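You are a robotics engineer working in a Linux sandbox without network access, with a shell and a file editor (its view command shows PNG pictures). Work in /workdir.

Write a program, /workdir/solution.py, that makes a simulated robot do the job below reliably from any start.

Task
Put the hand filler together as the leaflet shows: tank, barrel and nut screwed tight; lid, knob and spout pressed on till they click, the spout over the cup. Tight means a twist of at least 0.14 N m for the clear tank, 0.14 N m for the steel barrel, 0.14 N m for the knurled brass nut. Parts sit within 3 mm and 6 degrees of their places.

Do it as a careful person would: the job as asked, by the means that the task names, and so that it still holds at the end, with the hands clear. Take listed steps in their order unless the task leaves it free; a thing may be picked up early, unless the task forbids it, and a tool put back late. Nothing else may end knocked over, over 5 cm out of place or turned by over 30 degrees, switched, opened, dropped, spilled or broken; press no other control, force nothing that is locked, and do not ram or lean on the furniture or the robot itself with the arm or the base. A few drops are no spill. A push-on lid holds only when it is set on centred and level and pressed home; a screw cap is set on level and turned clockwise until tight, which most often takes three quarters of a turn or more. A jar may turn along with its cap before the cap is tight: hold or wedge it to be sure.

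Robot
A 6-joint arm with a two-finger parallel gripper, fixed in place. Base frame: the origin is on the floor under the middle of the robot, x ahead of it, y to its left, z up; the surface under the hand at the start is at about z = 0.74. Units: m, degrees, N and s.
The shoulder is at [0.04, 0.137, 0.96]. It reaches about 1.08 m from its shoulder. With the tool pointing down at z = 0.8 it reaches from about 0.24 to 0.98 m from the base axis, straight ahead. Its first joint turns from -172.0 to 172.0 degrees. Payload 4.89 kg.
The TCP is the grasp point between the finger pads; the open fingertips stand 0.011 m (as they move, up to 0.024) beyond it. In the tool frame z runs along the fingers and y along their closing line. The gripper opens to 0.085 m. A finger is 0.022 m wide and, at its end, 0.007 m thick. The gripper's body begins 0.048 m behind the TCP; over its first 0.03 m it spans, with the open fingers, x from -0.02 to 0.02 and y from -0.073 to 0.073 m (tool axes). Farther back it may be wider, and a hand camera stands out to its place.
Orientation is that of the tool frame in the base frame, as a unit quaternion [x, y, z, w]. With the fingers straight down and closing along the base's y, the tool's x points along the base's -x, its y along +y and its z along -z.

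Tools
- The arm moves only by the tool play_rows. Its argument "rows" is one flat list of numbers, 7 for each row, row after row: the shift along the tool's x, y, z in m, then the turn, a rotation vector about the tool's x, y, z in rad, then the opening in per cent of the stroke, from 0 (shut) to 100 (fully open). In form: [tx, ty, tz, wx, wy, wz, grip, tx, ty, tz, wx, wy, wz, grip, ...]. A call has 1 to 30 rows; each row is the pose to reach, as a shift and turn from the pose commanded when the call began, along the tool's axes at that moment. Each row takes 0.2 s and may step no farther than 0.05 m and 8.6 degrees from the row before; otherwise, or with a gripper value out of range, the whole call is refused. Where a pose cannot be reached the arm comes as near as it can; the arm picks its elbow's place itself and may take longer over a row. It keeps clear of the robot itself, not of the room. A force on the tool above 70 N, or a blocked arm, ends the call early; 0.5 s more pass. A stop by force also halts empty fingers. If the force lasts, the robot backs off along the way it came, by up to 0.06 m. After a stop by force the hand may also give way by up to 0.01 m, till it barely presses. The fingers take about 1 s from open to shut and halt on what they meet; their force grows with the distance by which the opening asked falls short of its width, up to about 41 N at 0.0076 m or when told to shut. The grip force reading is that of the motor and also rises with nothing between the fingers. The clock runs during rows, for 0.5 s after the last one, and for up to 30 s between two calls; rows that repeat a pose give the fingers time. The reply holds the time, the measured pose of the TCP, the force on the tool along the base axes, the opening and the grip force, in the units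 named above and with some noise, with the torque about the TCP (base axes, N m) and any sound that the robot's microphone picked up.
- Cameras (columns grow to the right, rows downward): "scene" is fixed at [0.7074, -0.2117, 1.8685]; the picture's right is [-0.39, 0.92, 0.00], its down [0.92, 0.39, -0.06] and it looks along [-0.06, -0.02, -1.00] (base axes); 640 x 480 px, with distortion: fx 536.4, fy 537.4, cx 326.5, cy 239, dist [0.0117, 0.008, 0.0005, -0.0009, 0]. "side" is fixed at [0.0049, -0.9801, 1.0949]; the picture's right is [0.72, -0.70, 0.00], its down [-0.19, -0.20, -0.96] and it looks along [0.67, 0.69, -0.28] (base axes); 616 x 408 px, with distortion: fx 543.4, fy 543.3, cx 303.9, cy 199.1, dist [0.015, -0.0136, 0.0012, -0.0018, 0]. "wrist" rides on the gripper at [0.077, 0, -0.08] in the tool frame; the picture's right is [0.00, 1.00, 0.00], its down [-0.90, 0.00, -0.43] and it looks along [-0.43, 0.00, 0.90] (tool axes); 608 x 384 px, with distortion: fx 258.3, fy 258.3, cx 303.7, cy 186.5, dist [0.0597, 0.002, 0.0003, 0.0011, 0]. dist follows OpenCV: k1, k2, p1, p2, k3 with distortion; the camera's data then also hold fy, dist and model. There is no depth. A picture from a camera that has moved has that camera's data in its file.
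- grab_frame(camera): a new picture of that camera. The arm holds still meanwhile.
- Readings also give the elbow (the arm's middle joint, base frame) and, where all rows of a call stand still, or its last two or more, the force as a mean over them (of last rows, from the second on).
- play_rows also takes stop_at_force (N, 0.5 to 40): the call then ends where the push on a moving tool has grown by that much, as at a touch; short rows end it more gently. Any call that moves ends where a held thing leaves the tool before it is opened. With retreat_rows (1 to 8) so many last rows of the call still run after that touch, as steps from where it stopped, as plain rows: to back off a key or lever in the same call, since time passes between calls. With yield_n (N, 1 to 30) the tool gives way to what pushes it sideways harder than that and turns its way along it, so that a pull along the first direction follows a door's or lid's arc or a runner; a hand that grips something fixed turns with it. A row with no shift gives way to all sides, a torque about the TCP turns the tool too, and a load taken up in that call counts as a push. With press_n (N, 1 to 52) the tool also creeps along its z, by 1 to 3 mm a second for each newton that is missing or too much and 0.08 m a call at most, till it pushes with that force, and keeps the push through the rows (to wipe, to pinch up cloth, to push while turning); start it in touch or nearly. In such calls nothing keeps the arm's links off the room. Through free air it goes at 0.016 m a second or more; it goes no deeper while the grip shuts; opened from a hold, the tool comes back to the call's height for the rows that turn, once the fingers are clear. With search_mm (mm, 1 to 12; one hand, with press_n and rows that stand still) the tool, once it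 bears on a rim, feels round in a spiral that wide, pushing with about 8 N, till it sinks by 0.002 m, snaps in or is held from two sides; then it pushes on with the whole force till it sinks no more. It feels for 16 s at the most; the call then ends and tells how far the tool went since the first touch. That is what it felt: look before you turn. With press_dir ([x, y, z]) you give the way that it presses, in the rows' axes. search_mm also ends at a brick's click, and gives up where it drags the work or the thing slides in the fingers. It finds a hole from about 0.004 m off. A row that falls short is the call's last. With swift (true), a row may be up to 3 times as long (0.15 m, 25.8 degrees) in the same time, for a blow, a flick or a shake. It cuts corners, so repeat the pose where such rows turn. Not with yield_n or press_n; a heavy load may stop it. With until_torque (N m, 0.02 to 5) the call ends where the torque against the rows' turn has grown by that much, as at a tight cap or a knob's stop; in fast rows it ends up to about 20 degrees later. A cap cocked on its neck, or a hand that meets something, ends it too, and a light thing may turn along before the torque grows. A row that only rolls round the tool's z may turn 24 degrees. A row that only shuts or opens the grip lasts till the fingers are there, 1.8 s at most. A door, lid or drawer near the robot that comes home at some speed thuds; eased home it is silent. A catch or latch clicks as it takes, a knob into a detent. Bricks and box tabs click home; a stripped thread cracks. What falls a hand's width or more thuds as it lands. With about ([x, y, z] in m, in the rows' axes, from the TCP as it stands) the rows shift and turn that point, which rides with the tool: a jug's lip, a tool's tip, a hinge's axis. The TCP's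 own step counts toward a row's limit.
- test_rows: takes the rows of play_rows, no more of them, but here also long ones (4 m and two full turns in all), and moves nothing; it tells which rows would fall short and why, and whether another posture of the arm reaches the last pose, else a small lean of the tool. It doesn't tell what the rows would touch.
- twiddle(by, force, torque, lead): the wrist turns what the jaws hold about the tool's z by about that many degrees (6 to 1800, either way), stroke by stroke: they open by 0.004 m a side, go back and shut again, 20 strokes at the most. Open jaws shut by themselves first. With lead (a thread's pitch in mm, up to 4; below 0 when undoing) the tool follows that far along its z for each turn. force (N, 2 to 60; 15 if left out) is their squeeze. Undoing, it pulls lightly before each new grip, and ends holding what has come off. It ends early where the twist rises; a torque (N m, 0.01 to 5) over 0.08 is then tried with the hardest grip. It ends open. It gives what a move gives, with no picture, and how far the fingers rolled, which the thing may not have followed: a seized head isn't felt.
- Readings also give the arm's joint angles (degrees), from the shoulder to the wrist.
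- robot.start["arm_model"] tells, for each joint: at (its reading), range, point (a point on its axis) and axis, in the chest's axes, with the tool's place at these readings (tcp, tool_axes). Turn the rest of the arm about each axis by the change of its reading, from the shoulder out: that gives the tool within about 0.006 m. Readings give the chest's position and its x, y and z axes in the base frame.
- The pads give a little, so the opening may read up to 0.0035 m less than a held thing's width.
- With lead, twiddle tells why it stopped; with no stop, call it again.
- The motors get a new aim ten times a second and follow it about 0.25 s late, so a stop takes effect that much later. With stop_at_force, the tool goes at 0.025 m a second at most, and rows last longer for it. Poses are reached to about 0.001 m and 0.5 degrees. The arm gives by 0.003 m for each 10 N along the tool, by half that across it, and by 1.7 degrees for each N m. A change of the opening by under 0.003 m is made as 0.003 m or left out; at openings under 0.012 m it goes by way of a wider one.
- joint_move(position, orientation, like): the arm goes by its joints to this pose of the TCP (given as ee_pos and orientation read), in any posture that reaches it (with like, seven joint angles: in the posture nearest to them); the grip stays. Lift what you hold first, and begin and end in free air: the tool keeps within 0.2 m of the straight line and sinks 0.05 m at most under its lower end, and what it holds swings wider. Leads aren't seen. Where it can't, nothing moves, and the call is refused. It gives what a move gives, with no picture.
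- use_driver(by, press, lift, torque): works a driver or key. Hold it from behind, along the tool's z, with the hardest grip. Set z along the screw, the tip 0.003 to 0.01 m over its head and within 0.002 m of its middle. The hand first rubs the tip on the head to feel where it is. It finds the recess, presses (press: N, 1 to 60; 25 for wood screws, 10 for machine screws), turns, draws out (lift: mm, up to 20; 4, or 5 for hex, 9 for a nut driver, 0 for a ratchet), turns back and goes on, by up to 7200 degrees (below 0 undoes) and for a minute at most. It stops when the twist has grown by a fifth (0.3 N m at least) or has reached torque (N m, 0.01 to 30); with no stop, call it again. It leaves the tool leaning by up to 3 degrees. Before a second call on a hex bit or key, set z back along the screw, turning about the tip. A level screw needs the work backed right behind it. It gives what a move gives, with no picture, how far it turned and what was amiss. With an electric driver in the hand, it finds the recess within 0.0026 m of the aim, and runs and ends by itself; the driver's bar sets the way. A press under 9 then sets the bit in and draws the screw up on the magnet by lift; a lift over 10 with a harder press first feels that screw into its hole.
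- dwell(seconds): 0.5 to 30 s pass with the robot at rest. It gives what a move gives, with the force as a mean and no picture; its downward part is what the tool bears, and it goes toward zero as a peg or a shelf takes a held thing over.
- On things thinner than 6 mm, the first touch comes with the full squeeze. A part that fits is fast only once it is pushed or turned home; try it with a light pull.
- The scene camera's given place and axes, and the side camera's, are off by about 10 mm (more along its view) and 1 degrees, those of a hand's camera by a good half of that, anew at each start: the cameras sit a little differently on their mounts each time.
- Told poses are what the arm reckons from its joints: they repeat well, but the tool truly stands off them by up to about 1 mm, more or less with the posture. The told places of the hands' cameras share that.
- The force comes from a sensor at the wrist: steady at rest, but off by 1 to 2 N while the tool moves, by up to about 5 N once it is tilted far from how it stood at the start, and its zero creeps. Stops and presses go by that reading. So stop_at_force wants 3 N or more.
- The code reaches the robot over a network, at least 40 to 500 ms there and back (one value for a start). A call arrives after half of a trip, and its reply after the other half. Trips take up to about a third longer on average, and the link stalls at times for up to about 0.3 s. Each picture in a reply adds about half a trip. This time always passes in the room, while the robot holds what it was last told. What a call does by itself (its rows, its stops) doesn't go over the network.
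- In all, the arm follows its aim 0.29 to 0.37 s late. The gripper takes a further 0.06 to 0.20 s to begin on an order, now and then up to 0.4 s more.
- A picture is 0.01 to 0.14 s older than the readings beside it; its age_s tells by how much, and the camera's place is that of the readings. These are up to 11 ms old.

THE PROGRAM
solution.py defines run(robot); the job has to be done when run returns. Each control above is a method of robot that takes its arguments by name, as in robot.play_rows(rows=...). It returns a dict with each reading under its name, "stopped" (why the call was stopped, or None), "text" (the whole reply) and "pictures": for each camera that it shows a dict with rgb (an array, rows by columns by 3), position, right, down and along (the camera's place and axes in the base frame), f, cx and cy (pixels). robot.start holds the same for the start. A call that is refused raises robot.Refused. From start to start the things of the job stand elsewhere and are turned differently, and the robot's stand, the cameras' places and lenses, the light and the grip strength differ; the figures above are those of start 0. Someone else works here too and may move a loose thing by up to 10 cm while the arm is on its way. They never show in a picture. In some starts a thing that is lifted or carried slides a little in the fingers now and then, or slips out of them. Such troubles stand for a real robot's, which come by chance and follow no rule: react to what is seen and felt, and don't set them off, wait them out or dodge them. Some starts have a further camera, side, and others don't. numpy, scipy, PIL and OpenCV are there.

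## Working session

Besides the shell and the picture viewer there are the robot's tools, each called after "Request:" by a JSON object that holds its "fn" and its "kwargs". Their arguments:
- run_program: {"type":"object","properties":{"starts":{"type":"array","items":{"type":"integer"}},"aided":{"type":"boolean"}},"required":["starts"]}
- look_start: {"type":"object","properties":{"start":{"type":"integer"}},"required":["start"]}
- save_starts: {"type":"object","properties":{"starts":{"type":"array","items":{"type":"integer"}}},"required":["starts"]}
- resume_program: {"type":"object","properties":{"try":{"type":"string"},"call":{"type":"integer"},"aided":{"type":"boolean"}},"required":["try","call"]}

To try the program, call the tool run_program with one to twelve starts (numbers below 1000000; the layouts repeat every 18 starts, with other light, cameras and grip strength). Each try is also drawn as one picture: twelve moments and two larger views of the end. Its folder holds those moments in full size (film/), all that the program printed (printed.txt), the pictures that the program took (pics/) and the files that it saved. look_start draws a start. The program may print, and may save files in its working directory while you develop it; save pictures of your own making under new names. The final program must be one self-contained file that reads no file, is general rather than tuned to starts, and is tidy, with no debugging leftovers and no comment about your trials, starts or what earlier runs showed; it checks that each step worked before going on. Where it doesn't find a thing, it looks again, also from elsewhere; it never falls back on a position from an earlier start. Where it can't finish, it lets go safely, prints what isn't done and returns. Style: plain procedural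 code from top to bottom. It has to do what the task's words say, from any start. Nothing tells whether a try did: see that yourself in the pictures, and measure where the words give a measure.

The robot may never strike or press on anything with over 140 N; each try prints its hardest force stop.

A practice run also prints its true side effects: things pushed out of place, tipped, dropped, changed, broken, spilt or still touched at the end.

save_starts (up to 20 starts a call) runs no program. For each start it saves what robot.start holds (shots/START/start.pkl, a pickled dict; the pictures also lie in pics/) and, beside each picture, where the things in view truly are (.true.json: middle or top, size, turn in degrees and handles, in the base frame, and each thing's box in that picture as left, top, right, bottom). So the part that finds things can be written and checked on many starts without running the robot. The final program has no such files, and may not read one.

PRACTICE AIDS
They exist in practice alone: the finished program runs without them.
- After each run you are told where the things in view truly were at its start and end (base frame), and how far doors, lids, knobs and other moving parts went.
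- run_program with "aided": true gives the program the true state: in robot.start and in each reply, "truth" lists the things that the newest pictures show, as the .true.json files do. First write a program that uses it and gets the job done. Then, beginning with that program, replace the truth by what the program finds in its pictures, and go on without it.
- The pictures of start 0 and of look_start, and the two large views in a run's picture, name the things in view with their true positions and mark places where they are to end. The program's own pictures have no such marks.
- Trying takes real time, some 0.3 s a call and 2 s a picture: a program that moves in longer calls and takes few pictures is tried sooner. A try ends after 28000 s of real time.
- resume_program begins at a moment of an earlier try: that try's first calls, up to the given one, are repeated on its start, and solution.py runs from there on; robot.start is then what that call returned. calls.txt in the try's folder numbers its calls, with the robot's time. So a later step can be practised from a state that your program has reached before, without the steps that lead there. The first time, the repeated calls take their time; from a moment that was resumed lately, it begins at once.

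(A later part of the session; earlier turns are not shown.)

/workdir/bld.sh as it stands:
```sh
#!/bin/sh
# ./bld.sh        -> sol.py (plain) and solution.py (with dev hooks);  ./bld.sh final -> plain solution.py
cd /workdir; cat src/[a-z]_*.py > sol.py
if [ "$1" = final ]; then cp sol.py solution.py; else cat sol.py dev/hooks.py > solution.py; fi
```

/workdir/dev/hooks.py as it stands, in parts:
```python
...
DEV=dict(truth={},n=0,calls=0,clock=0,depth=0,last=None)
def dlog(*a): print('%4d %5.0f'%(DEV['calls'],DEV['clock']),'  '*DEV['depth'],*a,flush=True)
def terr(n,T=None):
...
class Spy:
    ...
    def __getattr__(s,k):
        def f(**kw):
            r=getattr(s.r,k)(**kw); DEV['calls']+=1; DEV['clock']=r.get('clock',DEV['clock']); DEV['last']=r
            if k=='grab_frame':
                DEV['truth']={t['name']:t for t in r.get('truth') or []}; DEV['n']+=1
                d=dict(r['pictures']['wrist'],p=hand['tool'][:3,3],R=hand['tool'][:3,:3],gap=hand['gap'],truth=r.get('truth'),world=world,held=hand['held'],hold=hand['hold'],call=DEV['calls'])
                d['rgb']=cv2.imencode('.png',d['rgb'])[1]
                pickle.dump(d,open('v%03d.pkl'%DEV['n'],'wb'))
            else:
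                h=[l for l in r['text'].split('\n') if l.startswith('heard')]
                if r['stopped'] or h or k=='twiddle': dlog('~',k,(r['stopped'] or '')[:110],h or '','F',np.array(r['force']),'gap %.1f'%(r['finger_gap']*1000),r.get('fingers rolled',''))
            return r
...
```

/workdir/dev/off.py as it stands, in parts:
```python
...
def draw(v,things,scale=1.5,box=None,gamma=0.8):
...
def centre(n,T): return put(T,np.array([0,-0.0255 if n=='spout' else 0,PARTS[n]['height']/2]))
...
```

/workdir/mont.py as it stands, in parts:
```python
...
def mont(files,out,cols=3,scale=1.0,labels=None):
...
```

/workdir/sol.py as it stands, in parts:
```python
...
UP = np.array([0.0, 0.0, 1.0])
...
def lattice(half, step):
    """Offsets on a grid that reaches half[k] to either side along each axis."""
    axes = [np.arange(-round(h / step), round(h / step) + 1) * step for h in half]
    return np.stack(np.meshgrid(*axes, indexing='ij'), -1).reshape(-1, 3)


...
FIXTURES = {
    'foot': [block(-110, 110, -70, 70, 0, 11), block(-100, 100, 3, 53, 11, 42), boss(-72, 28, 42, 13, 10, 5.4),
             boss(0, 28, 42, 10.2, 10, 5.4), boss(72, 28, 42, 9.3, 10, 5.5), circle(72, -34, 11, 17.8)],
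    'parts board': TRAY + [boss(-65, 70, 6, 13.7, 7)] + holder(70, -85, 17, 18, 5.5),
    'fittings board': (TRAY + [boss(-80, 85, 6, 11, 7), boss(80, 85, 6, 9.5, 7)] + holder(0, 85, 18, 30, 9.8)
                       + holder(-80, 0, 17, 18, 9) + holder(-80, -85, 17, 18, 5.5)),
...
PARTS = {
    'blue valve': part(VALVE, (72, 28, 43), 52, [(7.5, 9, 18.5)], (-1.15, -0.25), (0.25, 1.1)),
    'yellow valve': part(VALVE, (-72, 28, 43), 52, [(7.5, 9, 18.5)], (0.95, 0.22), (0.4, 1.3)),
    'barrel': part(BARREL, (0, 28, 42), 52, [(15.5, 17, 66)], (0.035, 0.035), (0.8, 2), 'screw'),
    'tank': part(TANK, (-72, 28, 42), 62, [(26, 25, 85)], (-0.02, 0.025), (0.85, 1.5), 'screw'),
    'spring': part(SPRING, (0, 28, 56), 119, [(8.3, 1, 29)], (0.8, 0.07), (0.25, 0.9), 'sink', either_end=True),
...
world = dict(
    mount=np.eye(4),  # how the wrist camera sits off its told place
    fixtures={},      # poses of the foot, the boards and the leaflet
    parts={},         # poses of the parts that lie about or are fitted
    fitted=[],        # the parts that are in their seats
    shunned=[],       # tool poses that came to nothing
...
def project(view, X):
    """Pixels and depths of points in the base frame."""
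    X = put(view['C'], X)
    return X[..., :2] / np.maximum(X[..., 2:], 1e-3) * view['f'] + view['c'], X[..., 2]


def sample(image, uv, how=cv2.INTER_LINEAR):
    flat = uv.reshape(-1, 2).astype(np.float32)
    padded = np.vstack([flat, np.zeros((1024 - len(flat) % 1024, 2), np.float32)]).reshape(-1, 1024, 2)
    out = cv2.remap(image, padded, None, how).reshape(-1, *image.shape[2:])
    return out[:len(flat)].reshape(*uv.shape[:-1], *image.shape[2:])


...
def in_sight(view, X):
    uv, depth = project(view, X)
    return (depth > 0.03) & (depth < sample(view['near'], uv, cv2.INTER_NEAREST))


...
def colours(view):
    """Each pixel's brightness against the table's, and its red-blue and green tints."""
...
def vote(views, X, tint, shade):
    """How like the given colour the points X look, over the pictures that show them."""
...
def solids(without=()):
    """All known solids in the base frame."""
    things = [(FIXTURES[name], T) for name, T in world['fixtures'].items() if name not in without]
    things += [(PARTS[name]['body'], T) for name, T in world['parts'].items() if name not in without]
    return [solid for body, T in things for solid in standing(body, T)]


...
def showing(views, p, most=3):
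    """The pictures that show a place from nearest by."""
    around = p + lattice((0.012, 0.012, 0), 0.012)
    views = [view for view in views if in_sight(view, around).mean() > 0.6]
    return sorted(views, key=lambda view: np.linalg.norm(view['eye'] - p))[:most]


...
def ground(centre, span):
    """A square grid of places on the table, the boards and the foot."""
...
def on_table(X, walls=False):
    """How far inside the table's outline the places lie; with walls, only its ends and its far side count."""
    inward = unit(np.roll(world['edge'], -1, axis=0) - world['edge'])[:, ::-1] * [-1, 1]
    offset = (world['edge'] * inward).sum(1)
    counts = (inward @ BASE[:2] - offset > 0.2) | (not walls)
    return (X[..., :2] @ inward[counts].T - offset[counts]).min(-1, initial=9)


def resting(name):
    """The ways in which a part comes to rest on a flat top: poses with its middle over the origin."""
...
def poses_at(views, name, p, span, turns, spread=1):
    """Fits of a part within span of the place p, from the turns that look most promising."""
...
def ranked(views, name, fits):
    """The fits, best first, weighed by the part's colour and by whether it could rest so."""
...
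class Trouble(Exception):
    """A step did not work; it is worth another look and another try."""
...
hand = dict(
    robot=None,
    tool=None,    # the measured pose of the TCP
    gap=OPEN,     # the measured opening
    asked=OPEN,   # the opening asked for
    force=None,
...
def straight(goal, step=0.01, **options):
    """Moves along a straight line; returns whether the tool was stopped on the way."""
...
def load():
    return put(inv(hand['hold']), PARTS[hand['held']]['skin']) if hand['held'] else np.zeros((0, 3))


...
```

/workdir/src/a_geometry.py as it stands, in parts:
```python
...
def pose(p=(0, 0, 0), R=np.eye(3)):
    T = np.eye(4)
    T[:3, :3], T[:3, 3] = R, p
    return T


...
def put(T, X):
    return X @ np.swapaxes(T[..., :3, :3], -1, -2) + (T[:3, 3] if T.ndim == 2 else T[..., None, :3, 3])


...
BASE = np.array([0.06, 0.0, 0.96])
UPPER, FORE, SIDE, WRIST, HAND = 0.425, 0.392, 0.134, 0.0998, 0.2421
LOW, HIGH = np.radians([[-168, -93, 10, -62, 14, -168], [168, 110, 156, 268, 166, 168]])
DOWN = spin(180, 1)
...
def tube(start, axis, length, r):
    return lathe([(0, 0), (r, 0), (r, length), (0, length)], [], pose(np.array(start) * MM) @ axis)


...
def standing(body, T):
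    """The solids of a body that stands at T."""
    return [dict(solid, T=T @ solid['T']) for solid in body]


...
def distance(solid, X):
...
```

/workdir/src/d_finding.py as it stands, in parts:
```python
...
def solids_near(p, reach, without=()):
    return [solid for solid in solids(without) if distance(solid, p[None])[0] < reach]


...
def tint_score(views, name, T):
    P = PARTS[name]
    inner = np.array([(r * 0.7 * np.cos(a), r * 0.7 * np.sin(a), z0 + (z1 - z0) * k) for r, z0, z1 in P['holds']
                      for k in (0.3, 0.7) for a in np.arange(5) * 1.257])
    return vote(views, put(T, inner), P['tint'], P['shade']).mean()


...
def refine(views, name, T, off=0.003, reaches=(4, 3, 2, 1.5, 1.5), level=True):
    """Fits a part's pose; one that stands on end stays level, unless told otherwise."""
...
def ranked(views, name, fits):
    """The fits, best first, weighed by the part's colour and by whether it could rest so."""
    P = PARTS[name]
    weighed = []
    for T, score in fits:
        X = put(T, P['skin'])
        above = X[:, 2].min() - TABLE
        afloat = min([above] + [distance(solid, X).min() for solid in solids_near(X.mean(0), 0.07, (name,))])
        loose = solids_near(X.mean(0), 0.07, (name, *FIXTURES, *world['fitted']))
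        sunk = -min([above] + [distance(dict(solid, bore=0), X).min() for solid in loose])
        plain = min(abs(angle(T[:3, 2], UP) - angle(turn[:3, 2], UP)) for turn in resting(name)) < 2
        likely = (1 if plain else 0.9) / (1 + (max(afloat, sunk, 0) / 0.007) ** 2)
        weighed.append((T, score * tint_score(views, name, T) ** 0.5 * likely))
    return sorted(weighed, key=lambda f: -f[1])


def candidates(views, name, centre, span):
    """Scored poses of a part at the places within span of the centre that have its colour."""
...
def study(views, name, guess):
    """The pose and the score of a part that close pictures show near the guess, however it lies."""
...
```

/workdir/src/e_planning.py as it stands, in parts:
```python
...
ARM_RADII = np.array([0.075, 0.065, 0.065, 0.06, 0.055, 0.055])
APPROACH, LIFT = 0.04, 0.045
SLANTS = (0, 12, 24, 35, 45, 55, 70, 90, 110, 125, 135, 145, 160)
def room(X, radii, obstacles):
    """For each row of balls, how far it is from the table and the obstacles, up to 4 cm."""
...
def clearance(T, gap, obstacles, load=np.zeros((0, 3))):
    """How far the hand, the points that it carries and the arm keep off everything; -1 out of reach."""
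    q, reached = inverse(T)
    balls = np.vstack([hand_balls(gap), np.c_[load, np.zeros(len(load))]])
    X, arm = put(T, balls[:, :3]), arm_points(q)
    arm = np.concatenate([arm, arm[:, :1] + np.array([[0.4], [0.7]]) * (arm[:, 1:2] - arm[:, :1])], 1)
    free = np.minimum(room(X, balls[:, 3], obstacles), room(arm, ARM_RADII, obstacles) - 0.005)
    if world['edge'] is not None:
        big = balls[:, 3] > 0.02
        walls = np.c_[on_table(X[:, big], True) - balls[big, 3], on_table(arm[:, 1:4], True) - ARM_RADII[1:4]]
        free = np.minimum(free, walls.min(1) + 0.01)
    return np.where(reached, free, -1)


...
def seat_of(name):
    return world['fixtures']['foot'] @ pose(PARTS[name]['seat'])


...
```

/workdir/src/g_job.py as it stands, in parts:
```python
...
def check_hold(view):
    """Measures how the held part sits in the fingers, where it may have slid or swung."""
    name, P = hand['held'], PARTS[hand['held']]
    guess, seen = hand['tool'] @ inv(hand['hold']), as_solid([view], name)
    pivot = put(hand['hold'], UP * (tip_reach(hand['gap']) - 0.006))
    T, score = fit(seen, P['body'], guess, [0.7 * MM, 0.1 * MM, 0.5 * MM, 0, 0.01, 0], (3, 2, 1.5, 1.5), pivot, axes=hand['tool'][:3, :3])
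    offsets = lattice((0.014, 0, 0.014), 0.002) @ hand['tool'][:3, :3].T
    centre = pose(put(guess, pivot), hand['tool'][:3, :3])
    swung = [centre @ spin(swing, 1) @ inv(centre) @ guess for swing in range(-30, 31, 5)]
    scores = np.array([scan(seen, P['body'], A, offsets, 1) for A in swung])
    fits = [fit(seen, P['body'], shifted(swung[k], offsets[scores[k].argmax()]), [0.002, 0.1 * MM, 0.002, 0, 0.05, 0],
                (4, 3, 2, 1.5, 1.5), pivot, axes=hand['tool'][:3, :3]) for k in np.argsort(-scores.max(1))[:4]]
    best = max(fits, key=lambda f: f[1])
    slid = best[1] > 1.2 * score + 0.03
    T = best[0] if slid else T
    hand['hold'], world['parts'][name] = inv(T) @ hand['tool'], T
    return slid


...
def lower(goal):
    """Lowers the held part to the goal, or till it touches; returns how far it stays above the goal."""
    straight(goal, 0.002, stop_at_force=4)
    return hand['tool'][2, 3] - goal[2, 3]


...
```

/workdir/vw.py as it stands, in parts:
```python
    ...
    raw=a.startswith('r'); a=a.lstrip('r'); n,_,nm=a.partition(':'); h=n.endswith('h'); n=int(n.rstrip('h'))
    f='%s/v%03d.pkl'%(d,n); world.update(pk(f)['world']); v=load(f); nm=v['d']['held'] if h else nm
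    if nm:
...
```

```bash
cd /workdir && python - <<'E'
import re
def sub(f,a,b,n=1):
    s=open(f).read(); assert s.count(a)>=1,(f,a); open(f,'w').write(s.replace(a,b) if n==0 else s.replace(a,b,n))
sub('src/a_geometry.py',"np.radians([[-168, -93, 10, -62, 14, -168], [168, 110, 156, 268, 166, 168]])","np.radians([[-100, -15, 10, -62, 33, -168], [168, 110, 148, 262, 147, 168]])")
sub('src/e_planning.py',"APPROACH, LIFT =","STAND = standing([tube((0, 0, 0), np.eye(4), 820, 270)], pose(BASE * [1, 1, 0]))\nAPPROACH, LIFT =")
sub('src/e_planning.py',"room(arm, ARM_RADII, obstacles) - 0.005","room(arm, ARM_RADII, obstacles + STAND) - 0.005")
sub('src/g_job.py',"""    straight(goal, 0.002, stop_at_force=4)
    return""","""    if not straight(goal, 0.002, stop_at_force=4) and hand['tool'][2, 3] > goal[2, 3] + 0.0025:
        world['shunned'].append(goal)
        raise Trouble('the arm did not get down')
    return""")
sub('src/g_job.py',"""    slid = best[1] > 1.2 * score + 0.03
""","""    slid = False
    T = guess
""")
sub('src/d_finding.py',"""    return vote(views, put(T, inner), P['tint'], P['shade']).mean()""","""    return np.sort(vote(views, put(T, inner), P['tint'], P['shade']))[len(inner) // 3:].mean()""")
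sub('src/d_finding.py',"""        loose = solids_near(X.mean(0), 0.07, (name, *FIXTURES, *world['fitted']))
        sunk = -min([above] + [distance(dict(solid, bore=0), X).min() for solid in loose])""","""        others = solids_near(X.mean(0), 0.07, (name, *FIXTURES, *world['fitted']) if abs(T[2, 2]) > 0.9 else (name,))
        sunk = -min([above] + [distance(dict(solid, bore=0), X).min() for solid in others])""")
sub('dev/hooks.py',"""def dlog(*a): print('%4d %5.0f'%(DEV['calls'],DEV['clock']),'  '*DEV['depth'],*a,flush=True)""","""LOG=open('log.txt','w')
def dlog(*a): _print('%4d %5.0f'%(DEV['calls'],DEV['clock']),' '*DEV['depth'],*a,flush=True,file=LOG)
import builtins; _print=builtins.print
def print(*a):
    dlog('>>',*a)
    if not str(a[0]).endswith('fitted'): _print(*a)""")
sub('dev/hooks.py',"(r['stopped'] or '')[:110]","(r['stopped'] or '').replace('the force on the tool changed by as much as was asked','touch').split(';')[0][:110]")
E
./bld.sh; cat > t20.py <<'E'
from dev.off import *
d='runs/019_start10'
def V(*ns):
    world.update(pk(d+'/v%03d.pkl'%ns[-1])['world']); return [load(d+'/v%03d.pkl'%n) for n in ns]
vs=V(39,40); T=world['parts']['barrel']
T,s=refine(vs,'barrel',T); print(s,tint_score(vs,'barrel',T),study(vs,'barrel',T)[1])
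P=PARTS['barrel']
for v in vs:
    X=put(T,np.array([[0,0,z] for z in np.arange(0.004,0.078,0.008)])); print(sample(colours(v),project(v,X)[0]).round(2).T)
mont([draw(v,[],400,put(T,P['skin']*1.2)) for v in vs]+[draw(v,[],400,put(T,P['skin']*1.2)) for v in V(*range(41,49)) if in_sight(v,put(T,P['middle'])[None])[0]],'v/a.png',4)
vs=V(53,54); 
for T,s in candidates(vs,'barrel',world['fixtures']['foot'][:3,3],0.12): print(s,study(vs,'barrel',T)[1])
E
OMP_NUM_THREADS=1 python t20.py
```

```text
0.16745765544055022 0.21762626178633288 0.1259895036614568
[[ 0.6   0.61  0.59  0.61  0.62  0.6   0.7   0.73  0.97  0.1 ]
 [-0.02 -0.04 -0.02 -0.   -0.   -0.01  0.03  0.01  0.05  0.01]
 [ 0.12  0.11  0.12  0.12  0.12  0.12  0.03  0.06  0.05  0.16]]
[[ 0.61  0.62  0.62  0.61  0.62  0.64  0.96  0.91  0.09  0.09]
 [-0.02 -0.01 -0.01  0.01 -0.01  0.05  0.06  0.06 -0.03 -0.11]
 [ 0.12  0.13  0.11  0.12  0.12  0.04  0.05  0.03  0.14  0.19]]
0.12668044108707463 0.1631923408476449
0.10780499654438863 0.12778199235250895
0.020887030447544846 0.018976494761379317
```

View /workdir/v/a.png

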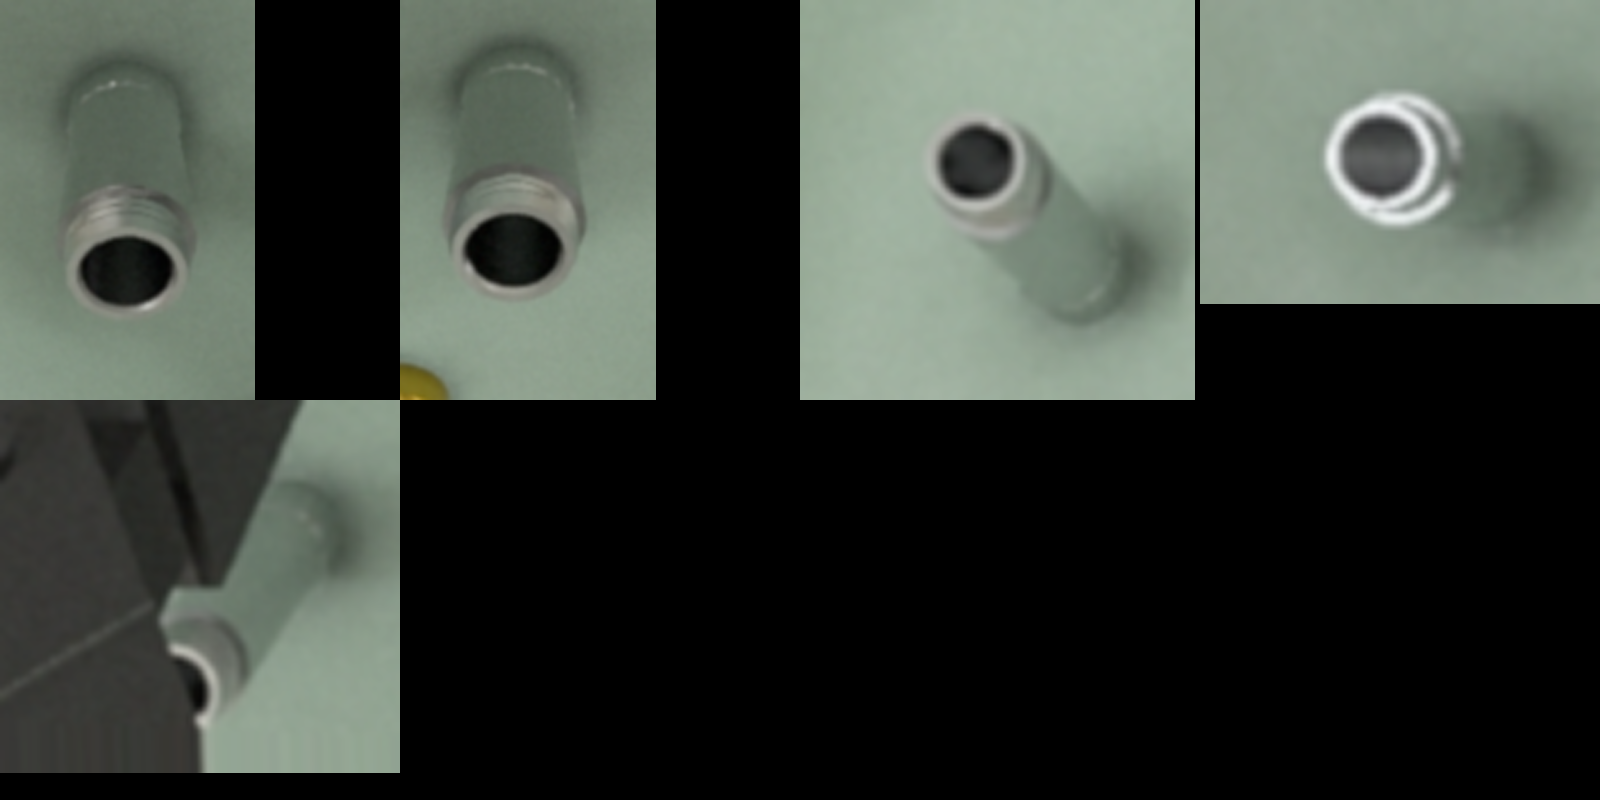

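```bash
cd /workdir && cat > ed.py <<'E'
def sub(f,a,b,n=1):
    f='src/'+[x for x in __import__('os').listdir('src') if x.startswith(f+'_')][0] if len(f)==1 else f
    s=open(f).read(); assert s.count(a)>=1,(f,a); open(f,'w').write(s.replace(a,b) if n==0 else s.replace(a,b,n))
E
python - <<'E'
from ed import sub
sub('d',"""    return np.sort(vote(views, put(T, inner), P['tint'], P['shade']))[len(inner) // 3:].mean()""",
"""    score = np.sort(vote(views, put(T, inner), P['tint'], P['shade']))[len(inner) // 3:].mean()
    if name == 'barrel' and T[2, 2] > 0.9:
        score = max(score, vote(views, put(T, lattice((0.004, 0.004, 0), 0.004) + UP * P['height']), *BORE).mean())
    return score""")
sub('d',"""    for solid in solids((name,)):
        some = like > 0.05""","""    if name == 'barrel':
        like = np.maximum(like, 2 * vote(views, X + UP * P['height'], *BORE) ** 2 * (on_table(X) > 0.012))
    for solid in solids((name,)):
        some = like > 0.05""")
sub('c',"""

def likeness(colour, tint, shade):
    size = np.linalg.norm(tint)
    share = np.clip(colour[..., 1:] @ tint / size ** 2, 0.7, 1.4) if size > 0.2 else np.ones(1)
    off = np.linalg.norm((colour[..., 1:] - share[..., None] * tint) * [1, 1.5], axis=-1) / (0.05 + 0.1 * size)
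""","""BORE = np.array([0.0, 0.03]), (0, 0.45)  # a standing barrel mirrors the table, and shows mainly by its dark bore


def likeness(colour, tint, shade):
    size = np.linalg.norm(tint)
    share = np.clip(colour[..., 1:] @ tint / size ** 2, 0.7, 1.4) if size > 0.2 else np.ones(1)
    grain = np.maximum(0.025 / (colour[..., 0] + 0.01), 0.05 + 0.1 * size)
    off = np.linalg.norm((colour[..., 1:] - share[..., None] * tint) * [1, 1.5], axis=-1) / grain
""")
sub('g',"FOUND = 0.14","FOUND = 0.18")
E
./bld.sh; cat >> t20.py <<'E'
vs=V(*range(41,49)); world['parts'].pop('barrel',None)
t=vs[0]['truth'].get('steel barrel') or [v['truth'].get('steel barrel') for v in vs if v['truth'].get('steel barrel')][0]
for T,s in candidates(vs,'barrel',world['fixtures']['foot'][:3,3],0.76): print(s,centre('barrel',T)-t['centre'])
E
OMP_NUM_THREADS=1 python t20.py | grep -v '^ *\['; (OMP_NUM_THREADS=1 python t14.py 0 2 > o_a.txt &  OMP_NUM_THREADS=1 python t14.py 1 2 > o_b.txt; wait); grep -c . o_a.txt o_b.txt; grep -h -B3 NONE o_a.txt o_b.txt | cut -c1-220; grep -h "merit -[1-9][0-9]" o_a.txt o_b.txt | cut -c1-250
```

```text
0.16745765544055022 0.7380296792868075 0.2563352500814167
0.12668044108707463 0.1631923408476449
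0.10780522170927284 0.12778199235250895
0.020887148829809965 0.01897649476706113
0.21397616865599056 [0.4676 0.2252 0.0001]
0.1896938352193495 [ 0.4653  0.4852 -0.0216]
0.12354324356911073 [0.1875 0.2844 0.02  ]
0.09950025515886673 [0.2548 0.2912 0.0198]
0.0556025618644589 [0.2331 0.5675 0.0059]
o_a.txt:42
o_b.txt:41
/workdir/runs/008_start49
  barrel       0.2s  STAND merit -5.7 slant 55 tilt 36>55 side 7.5 tipz 34.3 r 0.91 FIT merit 12.7 slant 0 tilt 0>0 side 7.5 tipz 40.8 r 0.54
  tank         0.2s  STAND merit -9.2 slant 55 tilt 36>55 side 7.5 tipz 37.8 r 0.80 FIT merit 12.6 slant 0 tilt 0>0 side 7.5 tipz 59.2 r 0.54
  spout        0.2s  NONE lean 90
  tank         0.2s  STAND merit -11.0 slant 55 tilt 35>55 side 7.5 tipz 34.2 r 0.77 FIT merit 12.5 slant 0 tilt 0>0 side 7.5 tipz 59.2 r 0.56
  spout        1.3s  LAY merit -12.5 slant 90 tilt 30>29 side 3.0 tipz 20.2 r 1.02 STAND merit -5.8 slant 55 tilt 35>55 side 7.5 tipz 15.2 r 0.55 FIT merit 10.3 slant 0 tilt 0>0 side 7.5 tipz 18.2 r 0.56
  yellow valve 2.1s  LAY merit 1.1 slant 90 tilt 1>0 side 3.0 tipz 9.5 r 0.44 STAND merit -19.4 slant 35 tilt 55>35 side 7.5 tipz 8.7 r 0.46 FIT merit 3.6 slant 0 tilt 0>0 side 7.5 tipz 11.7 r 0.46
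  spring       1.4s  STAND merit -11.3 slant 55 tilt 35>55 side 7.5 tipz 13.8 r 0.89 FIT merit 8.4 slant 0 tilt 0>0 side 7.5 tipz 18.1 r 0.56
  spout        1.1s  STAND merit -19.6 slant 55 tilt 35>55 side 3.0 tipz 11.0 r 0.92 FIT merit 10.9 slant 0 tilt 0>0 side 7.5 tipz 18.2 r 0.54
  spring       2.4s  LAY merit 13.2 slant 90 tilt 2>0 side 7.5 tipz 14.4 r 0.80 STAND merit -11.0 slant 55 tilt 35>55 side 7.5 tipz 14.7 r 0.51 FIT merit 8.4 slant 0 tilt 0>0 side 7.5 tipz 18.1 r 0.52
  tank         0.5s  STAND merit -15.9 slant 55 tilt 39>55 side 3.0 tipz 34.2 r 0.75 FIT merit 12.6 slant 0 tilt 0>0 side 7.5 tipz 59.2 r 0.54
  spout        1.1s  STAND merit -14.5 slant 55 tilt 36>55 side 7.5 tipz 32.5 r 0.79 FIT merit 10.7 slant 0 tilt 0>0 side 7.5 tipz 18.2 r 0.54
  blue valve   1.4s  LAY merit 5.4 slant 90 tilt 1>0 side 7.5 tipz 13.8 r 0.74 STAND merit -18.7 slant 35 tilt 55>35 side 7.5 tipz 8.7 r 0.50 FIT merit 3.6 slant 0 tilt 0>0 side 7.5 tipz 11.7 r 0.50
  barrel       0.9s  STAND merit -20.0 slant 45 tilt 46>45 side 3.0 tipz 63.7 r 0.89 FIT merit 12.7 slant 0 tilt 0>0 side 7.5 tipz 40.8 r 0.52
  spout        1.1s  STAND merit -17.9 slant 55 tilt 40>55 side 3.0 tipz 18.4 r 0.91 FIT merit 10.4 slant 0 tilt 0>0 side 7.5 tipz 18.2 r 0.56
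  tank         0.3s  STAND merit -21.5 slant 55 tilt 45>55 side 3.0 tipz 48.5 r 0.91 FIT merit 12.7 slant 0 tilt 0>0 side 7.5 tipz 59.2 r 0.56
  spring       1.2s  STAND merit -11.8 slant 55 tilt 35>55 side 7.5 tipz 13.8 r 0.90 FIT merit 8.4 slant 0 tilt 0>0 side 7.5 tipz 18.1 r 0.52
  spout        0.4s  STAND merit -10.9 slant 55 tilt 35>55 side 7.5 tipz 16.7 r 0.79 FIT merit 11.0 slant 0 tilt 0>0 side 7.5 tipz 18.2 r 0.56
  tank         0.5s  STAND merit -20.0 slant 55 tilt 40>55 side 7.5 tipz 31.8 r 0.77 FIT merit 12.6 slant 0 tilt 0>0 side 7.5 tipz 59.2 r 0.64
  spout        0.2s  STAND merit -10.1 slant 55 tilt 36>55 side 7.5 tipz 16.8 r 0.80 FIT merit 11.4 slant 0 tilt 0>0 side 7.5 tipz 18.2 r 0.54
  spout        0.3s  STAND merit -22.0 slant 55 tilt 39>55 side 3.0 tipz 12.7 r 0.94 FIT merit 10.9 slant 0 tilt 0>0 side 7.5 tipz 18.2 r 0.56
  spring       1.3s  STAND merit -11.9 slant 55 tilt 36>55 side 7.5 tipz 14.7 r 0.98 FIT merit 8.4 slant 0 tilt 0>0 side 7.5 tipz 18.1 r 0.54
```

```bash
cd /workdir && cat > t20.py <<'E'
from dev.off import *
d='runs/019_start10'
def V(*ns):
    world.update(pk(d+'/v%03d.pkl'%ns[-1])['world']); return [load(d+'/v%03d.pkl'%n) for n in ns]
vs=V(39,40); T0=world['parts']['barrel']; T0=study(vs,'barrel',T0)[0]
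vs=V(*range(41,49)); world['parts'].pop('barrel',None)
top=put(T0,UP*0.077)
for v in vs:
    if in_sight(v,top[None])[0]: print(sample(colours(v),project(v,top[None])[0]),vote([v],top[None],*BORE))
X=ground(T0[:3,3],0.76)
like=2*vote(vs,X+UP*0.077,*BORE)**2*(on_table(X)>0.012); like=ndimage.gaussian_filter(like,15.5/4/2)
print(like[190,190],like.max(),on_table(T0[:3,3]))
like=vote(vs,X+UP*0.02,PARTS['barrel']['tint'],PARTS['barrel']['shade']); like=ndimage.gaussian_filter(like,15.5/4/2); print(like.max())
near=showing(vs,T0[:3,3]+UP*0.02); print(len(near), refine(near,'barrel',T0)[1], [(s,T[:3,3]-T0[:3,3]) for T,s in ranked(near,'barrel',poses_at(near,'barrel',T0[:3,3]*[1,1,0]+UP*0.74,(0.03,0.03,0),resting('barrel')))])
E
OMP_NUM_THREADS=1 python t20.py
```

```text
[[ 0.2588 -0.0302  0.03  ]] [0.8626]
[[ 0.597  -0.0368  0.0144]] [0.1199]
0.3645719596949914 0.9024226524643919 0.15668233730162512
0.9452687029149875
3 0.42898383487921626 [(np.float64(0.31737031792733933), array([ 0.0001,  0.0006, -0.0025])), (np.float64(0.15632288072120842), array([-0.0001,  0.0005,  0.0758]))]
```

```bash
cd /workdir && python - <<'E'
from ed import sub
sub('d',"key=lambda ij: -like[tuple(ij)])[:5]","key=lambda ij: -like[tuple(ij)])[:8]")
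E
./bld.sh
```

```text
(no output)
```

Request:
{"fn": "run_program", "kwargs": {"starts": [10,5], "aided": true}}

```text
start 10: the program ran to its end; ended at 1442 s after 636 calls; force stops 0; side effects: none; picture: runs/022_start10/film.png
truly, at the start (base frame, m): filler foot middle [0.584, -0.194, 0.766], turned 5.0 degrees; yellow valve middle [0.516, 0.084, 0.755], turned -40.0 degrees; blue valve middle [0.507, -0.572, 0.755], turned -2.0 degrees; green strainer middle [0.739, 0.085, 0.776], turned 16.0 degrees; brass spring middle [0.756, -0.61, 0.765], turned -58.0 degrees; piston middle [0.724, -0.479, 0.789], turned -92.0 degrees; red stop ring middle [0.64, -0.62, 0.746], turned -48.0 degrees; orange drip cup middle [0.649, 0.008, 0.764], turned -126.0 degrees; clear tank middle [0.715, 0.156, 0.788], turned -94.0 degrees; black tank lid middle [0.588, 0.105, 0.759], turned -62.0 degrees; steel barrel middle [0.741, -0.434, 0.763], turned -176.0 degrees; knurled brass nut middle [0.474, -0.372, 0.748], turned -153.0 degrees; black palm knob middle [0.562, -0.52, 0.757], turned 113.0 degrees; white spout middle [0.695, -0.558, 0.768], turned -92.0 degrees; filler fittings board middle [0.639, -0.475, 0.755], turned -92.0 degrees
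truly, at the end (base frame, m): filler foot middle [0.584, -0.194, 0.766], turned 5.0 degrees; yellow valve middle [0.51, -0.172, 0.792], turned -76.0 degrees; blue valve middle [0.654, -0.16, 0.792], turned 35.0 degrees; green strainer middle [0.739, 0.085, 0.776], turned 16.0 degrees; brass spring middle [0.581, -0.167, 0.811], turned -35.0 degrees; piston middle [0.724, -0.479, 0.789], turned -92.0 degrees; red stop ring middle [0.64, -0.62, 0.746], turned -48.0 degrees; orange drip cup middle [0.649, 0.008, 0.764], turned -126.0 degrees; clear tank middle [0.51, -0.172, 0.825], turned 77.0 degrees; black tank lid middle [0.588, 0.105, 0.759], turned -62.0 degrees; steel barrel middle [0.582, -0.166, 0.821], turned -71.0 degrees; knurled brass nut middle [0.474, -0.372, 0.748], turned -153.0 degrees; black palm knob middle [0.562, -0.52, 0.757], turned 113.0 degrees; white spout middle [0.695, -0.558, 0.768], turned -92.0 degrees
barrel: the barrel left the fingers
tank: the tank did not go into its seat
spring: no free path
spring: no free path
spring: no free path
spring: no free path
spring: no free path
spring: no free path
spring: no free path
spring: no free path
spring: no free path
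spring: no free path
spring: no free path
spring: no free path
spring: no free path
Stopped: the spring could not be fitted. Not done: spring, strainer, piston, lid, nut, ring, knob, cup, spout
END calls 636 clock 1441.7 cpu 486 fitted 4

start 5: the program ran to its end; ended at 1245 s after 528 calls; force stops 0; side effects: none; picture: runs/022_start5/film.png
truly, at the start (base frame, m): filler foot middle [0.658, -0.262, 0.766], turned 174.0 degrees; yellow valve middle [0.531, 0.112, 0.755], turned 153.0 degrees; blue valve middle [0.513, -0.52, 0.755], turned 31.0 degrees; green strainer middle [0.688, 0.013, 0.776], turned -67.0 degrees; brass spring middle [0.612, -0.526, 0.761], turned -70.0 degrees; piston middle [0.718, -0.575, 0.789], turned -90.0 degrees; red stop ring middle [0.647, -0.661, 0.752], turned -11.0 degrees; orange drip cup middle [0.612, -0.066, 0.764], turned 144.0 degrees; clear tank middle [0.701, 0.111, 0.788], turned -87.0 degrees; black tank lid middle [0.602, 0.064, 0.759], turned -72.0 degrees; steel barrel middle [0.831, -0.527, 0.756], turned 3.0 degrees; knurled brass nut middle [0.525, -0.583, 0.754], turned 83.0 degrees; black palm knob middle [0.418, -0.444, 0.751], turned 107.0 degrees; white spout middle [0.748, -0.642, 0.756], turned -81.0 degrees; filler parts board middle [0.634, 0.042, 0.749], turned -87.0 degrees; hand filler leaflet middle [0.909, -0.263, 0.873], turned -92.0 degrees
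truly, at the end (base frame, m): filler foot middle [0.658, -0.262, 0.766], turned 174.0 degrees; yellow valve middle [0.727, -0.297, 0.792], turned 123.0 degrees; blue valve middle [0.584, -0.282, 0.792], turned -9.0 degrees; green strainer middle [0.688, 0.013, 0.776], turned -67.0 degrees; brass spring middle [0.655, -0.29, 0.811], turned -28.0 degrees; piston middle [0.718, -0.575, 0.789], turned -90.0 degrees; red stop ring middle [0.647, -0.661, 0.752], turned -11.0 degrees; orange drip cup middle [0.612, -0.066, 0.764], turned 144.0 degrees; clear tank middle [0.727, -0.297, 0.825], turned 68.0 degrees; black tank lid middle [0.602, 0.064, 0.759], turned -72.0 degrees; steel barrel middle [0.655, -0.29, 0.821], turned -28.0 degrees; knurled brass nut middle [0.525, -0.583, 0.754], turned 83.0 degrees; black palm knob middle [0.418, -0.444, 0.751], turned 107.0 degrees; white spout middle [0.748, -0.642, 0.756], turned -81.0 degrees
spring: no free path
spring: no free path
spring: no free path
spring: no free path
spring: no free path
spring: no free path
spring: no free path
spring: no free path
spring: no free path
spring: no free path
spring: no free path
spring: no free path
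spring: no free path
Stopped: the spring could not be fitted. Not done: spring, strainer, piston, lid, nut, ring, knob, cup, spout
END calls 528 clock 1244.6 cpu 505 fitted 4
```

```bash
cd /workdir; grep -n "" runs/022_start10/log.txt | sed -n 28,150p | cut -d: -f2- | cut -c1-190 | grep -v "check "
```

```text
  54   130   plan_fitting -> merit 3.5 slant 0 tilt 1>0 side 7.5 tipz 11.7 r 0.46 tgt lean 0 
  56   137   prelook 0.57 shift [ 0.1 -0.1  0. ] err [ 1.  -0.1  1.3] lean 1/0 v23
  60   145   pick -> gap 14.7 F [-0.3 -0.4 -0.4] 
  62   150   hold False [0.31, 0.34, 0.32, 0.38, 0.33] shift [ 0. -0. -0.] swing 0.0 err [ 0.8 -0.9  0.5] lean 0/2 => err [ 0.8 -0.9  0.5] lean 0/2 v24
  64   154   ~ play_rows stopped in row 9: touch  F [ 0.4 -0.4  0.6] gap 14.7 
  64   154   lower -> left 3.4 F [ 0.4 -0.4  0.6] 
  70   164   study -> yellow valve 0.52 err [-0.3 -0.8  1.3] lean 1/0 v26 
  70   164   locate -> off seat 0.5 0.7 1.2 
  70   164  >> yellow valve: fitted
  70   164  fit_part barrel
  75   179   study -> piston 0.28 err [-0.1 -0.6  5. ] lean 0/0 v28 
  75   179   study -> barrel 0.55 err [0.7 0.2 1.7] lean 90/89 v28 
  75   179   plan_fitting -> None 
  75   179   plan_standing -> merit 8.3 slant 90 tilt 0>1 side 7.5 tipz 54.4 r 0.82 tgt lean 91 
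  77   185   prelook 0.50 shift [ 0.1 -0.2 -0. ] err [ 0.9 -0.   1.7] lean 90/89 v29
  81   192   ~ play_rows stopped in row 5: the held thing left the tool  F [ 0.4 -0.5  0.2] gap 0.0 
  81   192   >> barrel: the barrel left the fingers
  87   205   study -> piston 0.33 err [ 0.3 -0.2  1.4] lean 0/0 v31 
  87   205   study -> barrel 0.07 err [-4.7 -8.6 27.4] lean 87/90 v31 
  87   205   study -> barrel 0.54 err [ 0.3 -0.8  1.2] lean 90/90 v31 
  87   205   study -> barrel 0.16 err [ 87.3 150.8  16.2] lean 0/90 v31 
  87   205   plan_fitting -> None 
  87   205   plan_standing -> merit 8.1 slant 90 tilt 0>1 side 7.5 tipz 54.4 r 0.82 tgt lean 91 
  89   219   prelook 0.51 shift [ 0.5  0.4 -0. ] err [ 0.8 -0.4  1.2] lean 90/90 v32
  93   226   pick -> gap 30.1 F [ 0.1 -0.9 -2.8] 
  96   236   hold False [0.28, 0.36, 0.33, 0.27, 0.25] shift [ 0.  0. -0.] swing 0.0 err [-0.5 -0.4  1.9] lean 91/91 => err [-0.5 -0.4  1.9] lean 91/91 v33
  98   240   ~ play_rows stopped in row 6: touch  F [ 0.3 -0.7 -2.9] gap 30.1 
  98   240   lower -> left 7.6 F [ 0.3 -0.7 -2.9] 
 104   250   study -> barrel 0.48 err [-0.4 -0.   2.1] lean 91/91 v35 
 104   250   plan_fitting -> None 
 104   250   plan_standing -> merit -6.4 slant 55 tilt 36>55 side 7.5 tipz 34.0 r 0.56 tgt lean 0 
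 107   260   prelook 0.36 shift [-0.6  0.3 -0. ] err [-1.1  0.3  2.1] lean 91/91 v36
 111   268   pick -> gap 30.1 F [-0.5 -0.9 -4. ] 
 114   277   hold False [0.23, 0.36, 0.3, 0.35, 0.29] shift [ 0. -0. -0.] swing 0.0 err [0.9 2.1 0.8] lean 0/0 => err [0.9 2.1 0.8] lean 0/0 v37
 116   280   ~ play_rows stopped in row 6: touch  F [-0.1 -1.   1.7] gap 30.1 
 116   280   lower -> left 7.0 F [-0.1 -1.   1.7] 
 122   294   study -> barrel 0.23 err [-0.1 -1.2  2.1] lean 0/0 v39 
 122   294   study -> barrel 0.25 err [-0.1 -1.5  1. ] lean 1/0 v39 
 122   294   study -> barrel 0.06 err [-142.7   64.9   -0.1] lean 135/0 v39 
 122   294   plan_fitting -> merit 12.5 slant 0 tilt 1>0 side 7.5 tipz 40.8 r 0.56 tgt lean 0 
 124   307   prelook 0.36 shift [-0.3  0.   0. ] err [-0.4 -1.4  1. ] lean 1/0 v40
 128   315   pick -> gap 30.4 F [ 0.3 -0.6 -3.6] 
 131   322   hold False [0.27, 0.31, 0.4, 0.19, 0.28] shift [ 0. -0.  0.] swing -0.0 err [-0.3 -0.4  0.4] lean 0/1 => err [-0.3 -0.4  0.4] lean 0/1 v41
 133   325   ~ play_rows stopped in row 5: touch  F [ 0.1 -0.4 -3.2] gap 30.1 
 133   325   lower -> left 11.1 F [ 0.1 -0.4 -3.2] 
 134   399   ~ twiddle the twist at the wrist rose to the torque asked for  F [ 0.  -0.7 -0.4] gap 46.7 881.0
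 140   410   study -> barrel 0.39 err [ 0.3 -0.4  1.3] lean 0/0 v43 
 140   410   locate -> off seat 0.4 1.7 0.2 
 140   410  >> barrel: fitted
 140   410  fit_part tank
 144   421   study -> strainer 0.48 err [-0.3  0.4  1.4] lean 1/0 v45 
 144   421   study -> tank 0.35 err [0.8 0.  2.2] lean 0/0 v45 
 144   421   study -> tank 0.35 err [0.8 0.  2.2] lean 0/0 v45 
 144   421   study -> tank 0.06 err [-60.1  31.1 -15.5] lean 90/0 v45 
 144   421   plan_fitting -> merit 12.5 slant 0 tilt 0>0 side 7.5 tipz 59.2 r 0.67 tgt lean 0 
 147   438   prelook 0.37 shift [-0.3 -0.2 -0.1] err [ 0.6 -0.2  2.1] lean 0/0 v46
 151   446   pick -> gap 51.2 F [-0.5 -0.7 -1.7] 
 154   454   hold False [0.22, 0.24, 0.2, 0.23, 0.23] shift [-0. -0. -0.] swing -0.0 err [ 0.5 -0.2  2.1] lean 0/0 => err [ 0.5 -0.2  2.1] lean 0/0 v47
 156   458   ~ play_rows stopped in row 10: touch  F [-0.2 -0.4 -0.4] gap 51.2 
 156   458   lower -> left 12.6 F [-0.2 -0.4 -0.4] 
 159   462   ~ play_rows stopped in row 4: touch  F [ 0.4 -1.1 -0.2] gap 51.2 
 159   462   lower -> left 13.9 F [ 0.4 -1.1 -0.2] 
 162   466   ~ play_rows stopped in row 4: touch  F [ 0.3 -1.1 -0.1] gap 50.9 
 162   466   lower -> left 14.0 F [ 0.3 -1.1 -0.1] 
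 165   470   ~ play_rows stopped in row 4: touch  F [ 0.4 -0.6 -0.6] gap 50.9 
 165   470   lower -> left 15.0 F [ 0.4 -0.6 -0.6] 
 168   473   ~ play_rows stopped in row 4: touch  F [-0.3 -0.8 -0.1] gap 50.6 
 168   473   lower -> left 15.0 F [-0.3 -0.8 -0.1] 
 171   477   ~ play_rows stopped in row 4: touch  F [-0.3 -0.6 -0.6] gap 50.6 
 171   477   lower -> left 14.9 F [-0.3 -0.6 -0.6] 
 174   481   ~ play_rows stopped in row 4: touch  F [-0.1 -1.  -0.5] gap 49.9 
 174   481   lower -> left 15.9 F [-0.1 -1.  -0.5] 
 177   485   ~ play_rows stopped in row 4: touch  F [ 0.  -1.1 -0.7] gap 50.6 
 177   485   lower -> left 16.6 F [ 0.  -1.1 -0.7] 
 180   488   ~ play_rows stopped in row 3: touch  F [ 0.  -0.8  0.1] gap 50.6 
 180   488   lower -> left 18.6 F [ 0.  -0.8  0.1] 
 183   492   ~ play_rows stopped in row 4: touch  F [-0.4 -0.7 -0.3] gap 50.6 
 183   492   lower -> left 18.6 F [-0.4 -0.7 -0.3] 
 186   496   ~ play_rows stopped in row 4: touch  F [ 0.  -0.8 -0.7] gap 50.6 
 186   496   lower -> left 18.4 F [ 0.  -0.8 -0.7] 
 189   500   ~ play_rows stopped in row 5: touch  F [-5.2  2.2 -1.8] gap 50.6 
 189   500   lower -> left 16.0 F [-5.2  2.2 -1.8] 
 192   504   ~ play_rows stopped in row 4: touch  F [ 0.1 -0.8 -0.7] gap 50.6 
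 192   504   lower -> left 17.2 F [ 0.1 -0.8 -0.7] 
 193   505   >> tank: the tank did not go into its seat
 196   512   hold False [0.12, 0.23, 0.23, 0.21, 0.19] shift [-0. -0. -0.] swing -0.0 err [ 1.  -0.4  5.7] lean 0/2 => err [ 1.  -0.4  5.7] lean 0/2 v48
 198   515   ~ play_rows stopped in row 3: touch  F [-0.2 -0.8  0.1] gap 50.6 
 198   515   lower -> left 12.3 F [-0.2 -0.8  0.1] 
 204   526   study -> tank 0.19 err [ 1.2 -1.4  0.3] lean 0/0 v50 
 204   526   study -> tank 0.20 err [ 1.1 -1.3  0.3] lean 0/0 v50 
 204   526   plan_fitting -> merit 12.5 slant 0 tilt 0>0 side 7.5 tipz 59.2 r 0.56 tgt lean 0 
 207   538   prelook 0.29 shift [-1.  -0.7  0. ] err [ 0.1 -2.   0.3] lean 0/0 v51
 211   546   pick -> gap 50.9 F [-0.2 -0.8 -1.6] 
 213   552   hold False [0.25, 0.29, 0.25, 0.22, 0.2] shift [ 0.  0. -0.] swing 0.0 err [ 2.3 -1.4 -0.4] lean 0/1 => err [ 2.3 -1.4 -0.4] lean 0/1 v52
 215   557   ~ play_rows stopped in row 11: touch  F [-0.5 -0.9  0. ] gap 50.6 
 215   557   lower -> left 10.7 F [-0.5 -0.9  0. ] 
 216   634   ~ twiddle the twist at the wrist rose to the torque asked for  F [-0.6 -1.6 -0.3] gap 75.2 890.0
 221   642   study -> tank 0.28 err [ 0.4 -0.3  1.6] lean 0/0 v54 
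 221   642   study -> tank 0.29 err [ 0.4 -0.3  1.6] lean 0/0 v54 
 221   642   study -> tank 0.29 err [ 0.4 -0.3  1.6] lean 0/0 v54 
 221   642   locate -> off seat 0.2 1.6 0.3 (8s)
 221   642  >> tank: fitted
 221   642  fit_part spring
 227   667   study -> spout 0.62 err [ 0.4 -0.2  1.7] lean 0/0 v56 
 227   667   study -> spring 0.23 err [ 0.5  0.8 -2.1] lean 0/0 v56 
 227   667   study -> spring 0.42 err [-1.   0.3  1.4] lean 0/0 v56 
 227   667   plan_fitting -> merit 3.0 slant 12 tilt 12>12 side 7.5 tipz 21.1 r 0.92 tgt lean 0 
 230   682   prelook 0.41 shift [-0.2  0.  -0. ] err [-1.2  0.3  1.4] lean 0/0 v57
 234   690   pick -> gap 16.6 F [ 0.1 -1.5 -0.5] 
 237   700   hold False [0.23, 0.25, 0.26, 0.24, 0.23] shift [0. 0. 0.] swing 0.0 err [-0.2 -0.7  1.6] lean 0/2 => err [-0.2 -0.7  1.6] lean 0/2 v58
 239   704   lower -> left 0.2 F [ 0.3 -1.1 -0.6] 
```

```bash
cd /workdir && sed -n 150,175p runs/022_start10/log.txt | cut -c1-190 | grep -v "check "; echo; grep -E "study -> (barrel|tank|spring)|lower|hold|twiddle|>>" runs/022_start5/log.txt | cut -c1-170 | head -48
```

```text
 239   704   lower -> left 0.2 F [ 0.3 -1.1 -0.6] 
 245   715   study -> spring 0.02 err [1.2 1.4 6.3] lean 15/0 v60 
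 245   715   survey (0,)
 261   735    find_fixture -> parts board 0.51  (7s)
 261   735    find_fixture -> fittings board 0.52  (8s)
 261   735    find_parts -> cup:1 lid:2 strainer:1 ring:1 nut:1 knob:1 spout:7 piston:9 spring:0 (19s)
 261   735   survey (1,)
 261   735   >> spring: no free path
 262   767   survey (0,)
 280   785    find_fixture -> parts board 0.52 err [0.4 1.1 0. ] (7s)
 280   785    find_fixture -> fittings board 0.52  (6s)
 280   785    find_parts -> cup:1 lid:2 strainer:1 ring:1 nut:1 knob:1 spout:7 piston:8 spring:0 (14s)
 280   785   survey (1,)
 294   826   >> spring: no free path
 294   826   survey (0,)
 311   843    find_fixture -> parts board 0.52 err [0.3 1.1 0. ] 
 311   843    find_fixture -> fittings board 0.53  
 311   843    find_parts -> cup:1 lid:2 strainer:1 ring:1 nut:1 knob:1 spout:8 piston:9 spring:0 (12s)
 311   843   survey (1,)
 325   876   >> spring: no free path
 325   876   survey (0,)

  41   100   hold False [0.19, 0.33, 0.31, 0.36, 0.31] shift [ 0. -0. -0.] swing 0.0 err [ 0.6 -0.8  1.1] lean 0/1 => err [ 0.6 -0.8  1.1] lean 0/1 v18
  43   104   lower -> left 3.7 F [-0.2 -0.5  1.2] 
  49   115  >> blue valve: fitted
  62   145   hold False [0.31, 0.31, 0.27, 0.32, 0.23] shift [-0. -0.  0.] swing -0.0 err [-0.1 -1.1  0.6] lean 0/3 => err [-0.1 -1.1  0.6] lean 0/3 v24
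  64   149   lower -> left 3.1 F [ 0.3 -0.3  1.3] 
  70   159  >> yellow valve: fitted
  75   173   study -> barrel 0.40 err [-1.2 -1.8  1.9] lean 90/91 v28 
  84   195   hold False [0.25, 0.41, 0.19, 0.29, 0.26] shift [-0.  0.  0.] swing 0.0 err [ 2.  -3.   0.3] lean 0/1 => err [ 2.  -3.   0.3] lean 0/1 v30
  86   198   lower -> left 6.5 F [0.4 1.9 1.6] 
  93   214   study -> barrel 0.27 err [-0.2 -0.9  2. ] lean 0/0 v32 
  93   214   study -> barrel 0.28 err [-0.5 -0.3  1.9] lean 1/0 v32 
  93   214   study -> barrel 0.00 err [-106.4  127.8    0.6] lean 0/0 v32 
 101   237   hold False [0.32, 0.3, 0.39, 0.25, 0.23] shift [ 0. -0.  0.] swing 0.0 err [-0.5 -0.9  1.1] lean 0/1 => err [-0.5 -0.9  1.1] lean 0/1 v34
 103   240   lower -> left 11.3 F [-0.1 -0.3 -1.6] 
 104   314   ~ twiddle the twist at the wrist rose to the torque asked for  F [-0.6 -0.6  0.3] gap 47.7 892.0
 110   324   study -> barrel 0.33 err [ 0.3 -0.8  1.2] lean 0/0 v36 
 110   324   study -> barrel 0.33 err [ 0.3 -0.8  1.2] lean 0/0 v36 
 110   324   study -> barrel 0.32 err [ 0.2 -0.7  1.2] lean 0/0 v36 
 110   324  >> barrel: fitted
 115   346   study -> tank 0.33 err [ 0.1 -0.7  1.7] lean 1/0 v38 
 115   346   study -> tank 0.33 err [ 0.1 -0.7  1.7] lean 1/0 v38 
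 115   346   study -> tank 0.05 err [ -59.6 -112.2  -14.6] lean 90/0 v38 
 124   370   hold False [0.26, 0.27, 0.18, 0.24, 0.23] shift [-0. -0.  0.] swing -0.0 err [-0.2 -1.4  1.6] lean 0/0 => err [-0.2 -1.4  1.6] lean 0/0 v40
 126   375   lower -> left 11.6 F [ 0.3  0.  -1.1] 
 127   447   ~ twiddle the twist at the wrist rose to the torque asked for  F [-0.3 -0.3  0.4] gap 64.8 892.0
 133   458   study -> tank 0.26 err [ 0.  -0.7  1. ] lean 0/0 v42 
 133   458   study -> tank 0.27 err [ 0.4 -0.8  1.1] lean 1/0 v42 
 133   458   study -> tank 0.27 err [ 0.4 -0.8  1.1] lean 1/0 v42 
 133   458  >> tank: fitted
 137   475   study -> spring 0.37 err [-0.1 -0.4  0.8] lean 1/0 v44 
 145   492   hold False [0.23, 0.24, 0.3, 0.29, 0.24] shift [0. 0. 0.] swing -0.0 err [ 0.8 -0.6  1.3] lean 0/2 => err [ 0.8 -0.6  1.3] lean 0/2 v46
 147   496   lower -> left 0.3 F [ 0.  -0.3  0.7] 
 154   511   study -> spring 0.02 err [ 9.7 -6.6  6.7] lean 15/0 v48 
 154   511   study -> spring 0.00 err [ 22.6   1.4 -16.9] lean 30/0 v48 
 171   534   >> spring: no free path
 194   622   study -> spring 0.05 err [-136.9 -283.7  -50.5] lean 14/0 v66 
 194   622   study -> spring 0.08 err [-137.9 -284.9  -49. ] lean 3/0 v66 
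 194   622   study -> spring 0.06 err [-127.  -280.7  -56.3] lean 90/0 v66 
 194   622   >> spring: no free path
 226   689   >> spring: no free path
 257   747   >> spring: no free path
 288   804   >> spring: no free path
 319   857   >> spring: no free path
 340   906   study -> spring 0.06 err [-138.2 -285.2  -50.8] lean 0/0 v136 
 340   906   study -> spring 0.07 err [-138.1 -285.3  -49.6] lean 1/0 v136 
 340   906   >> spring: no free path
 372   967   >> spring: no free path
 403  1024   >> spring: no free path
```

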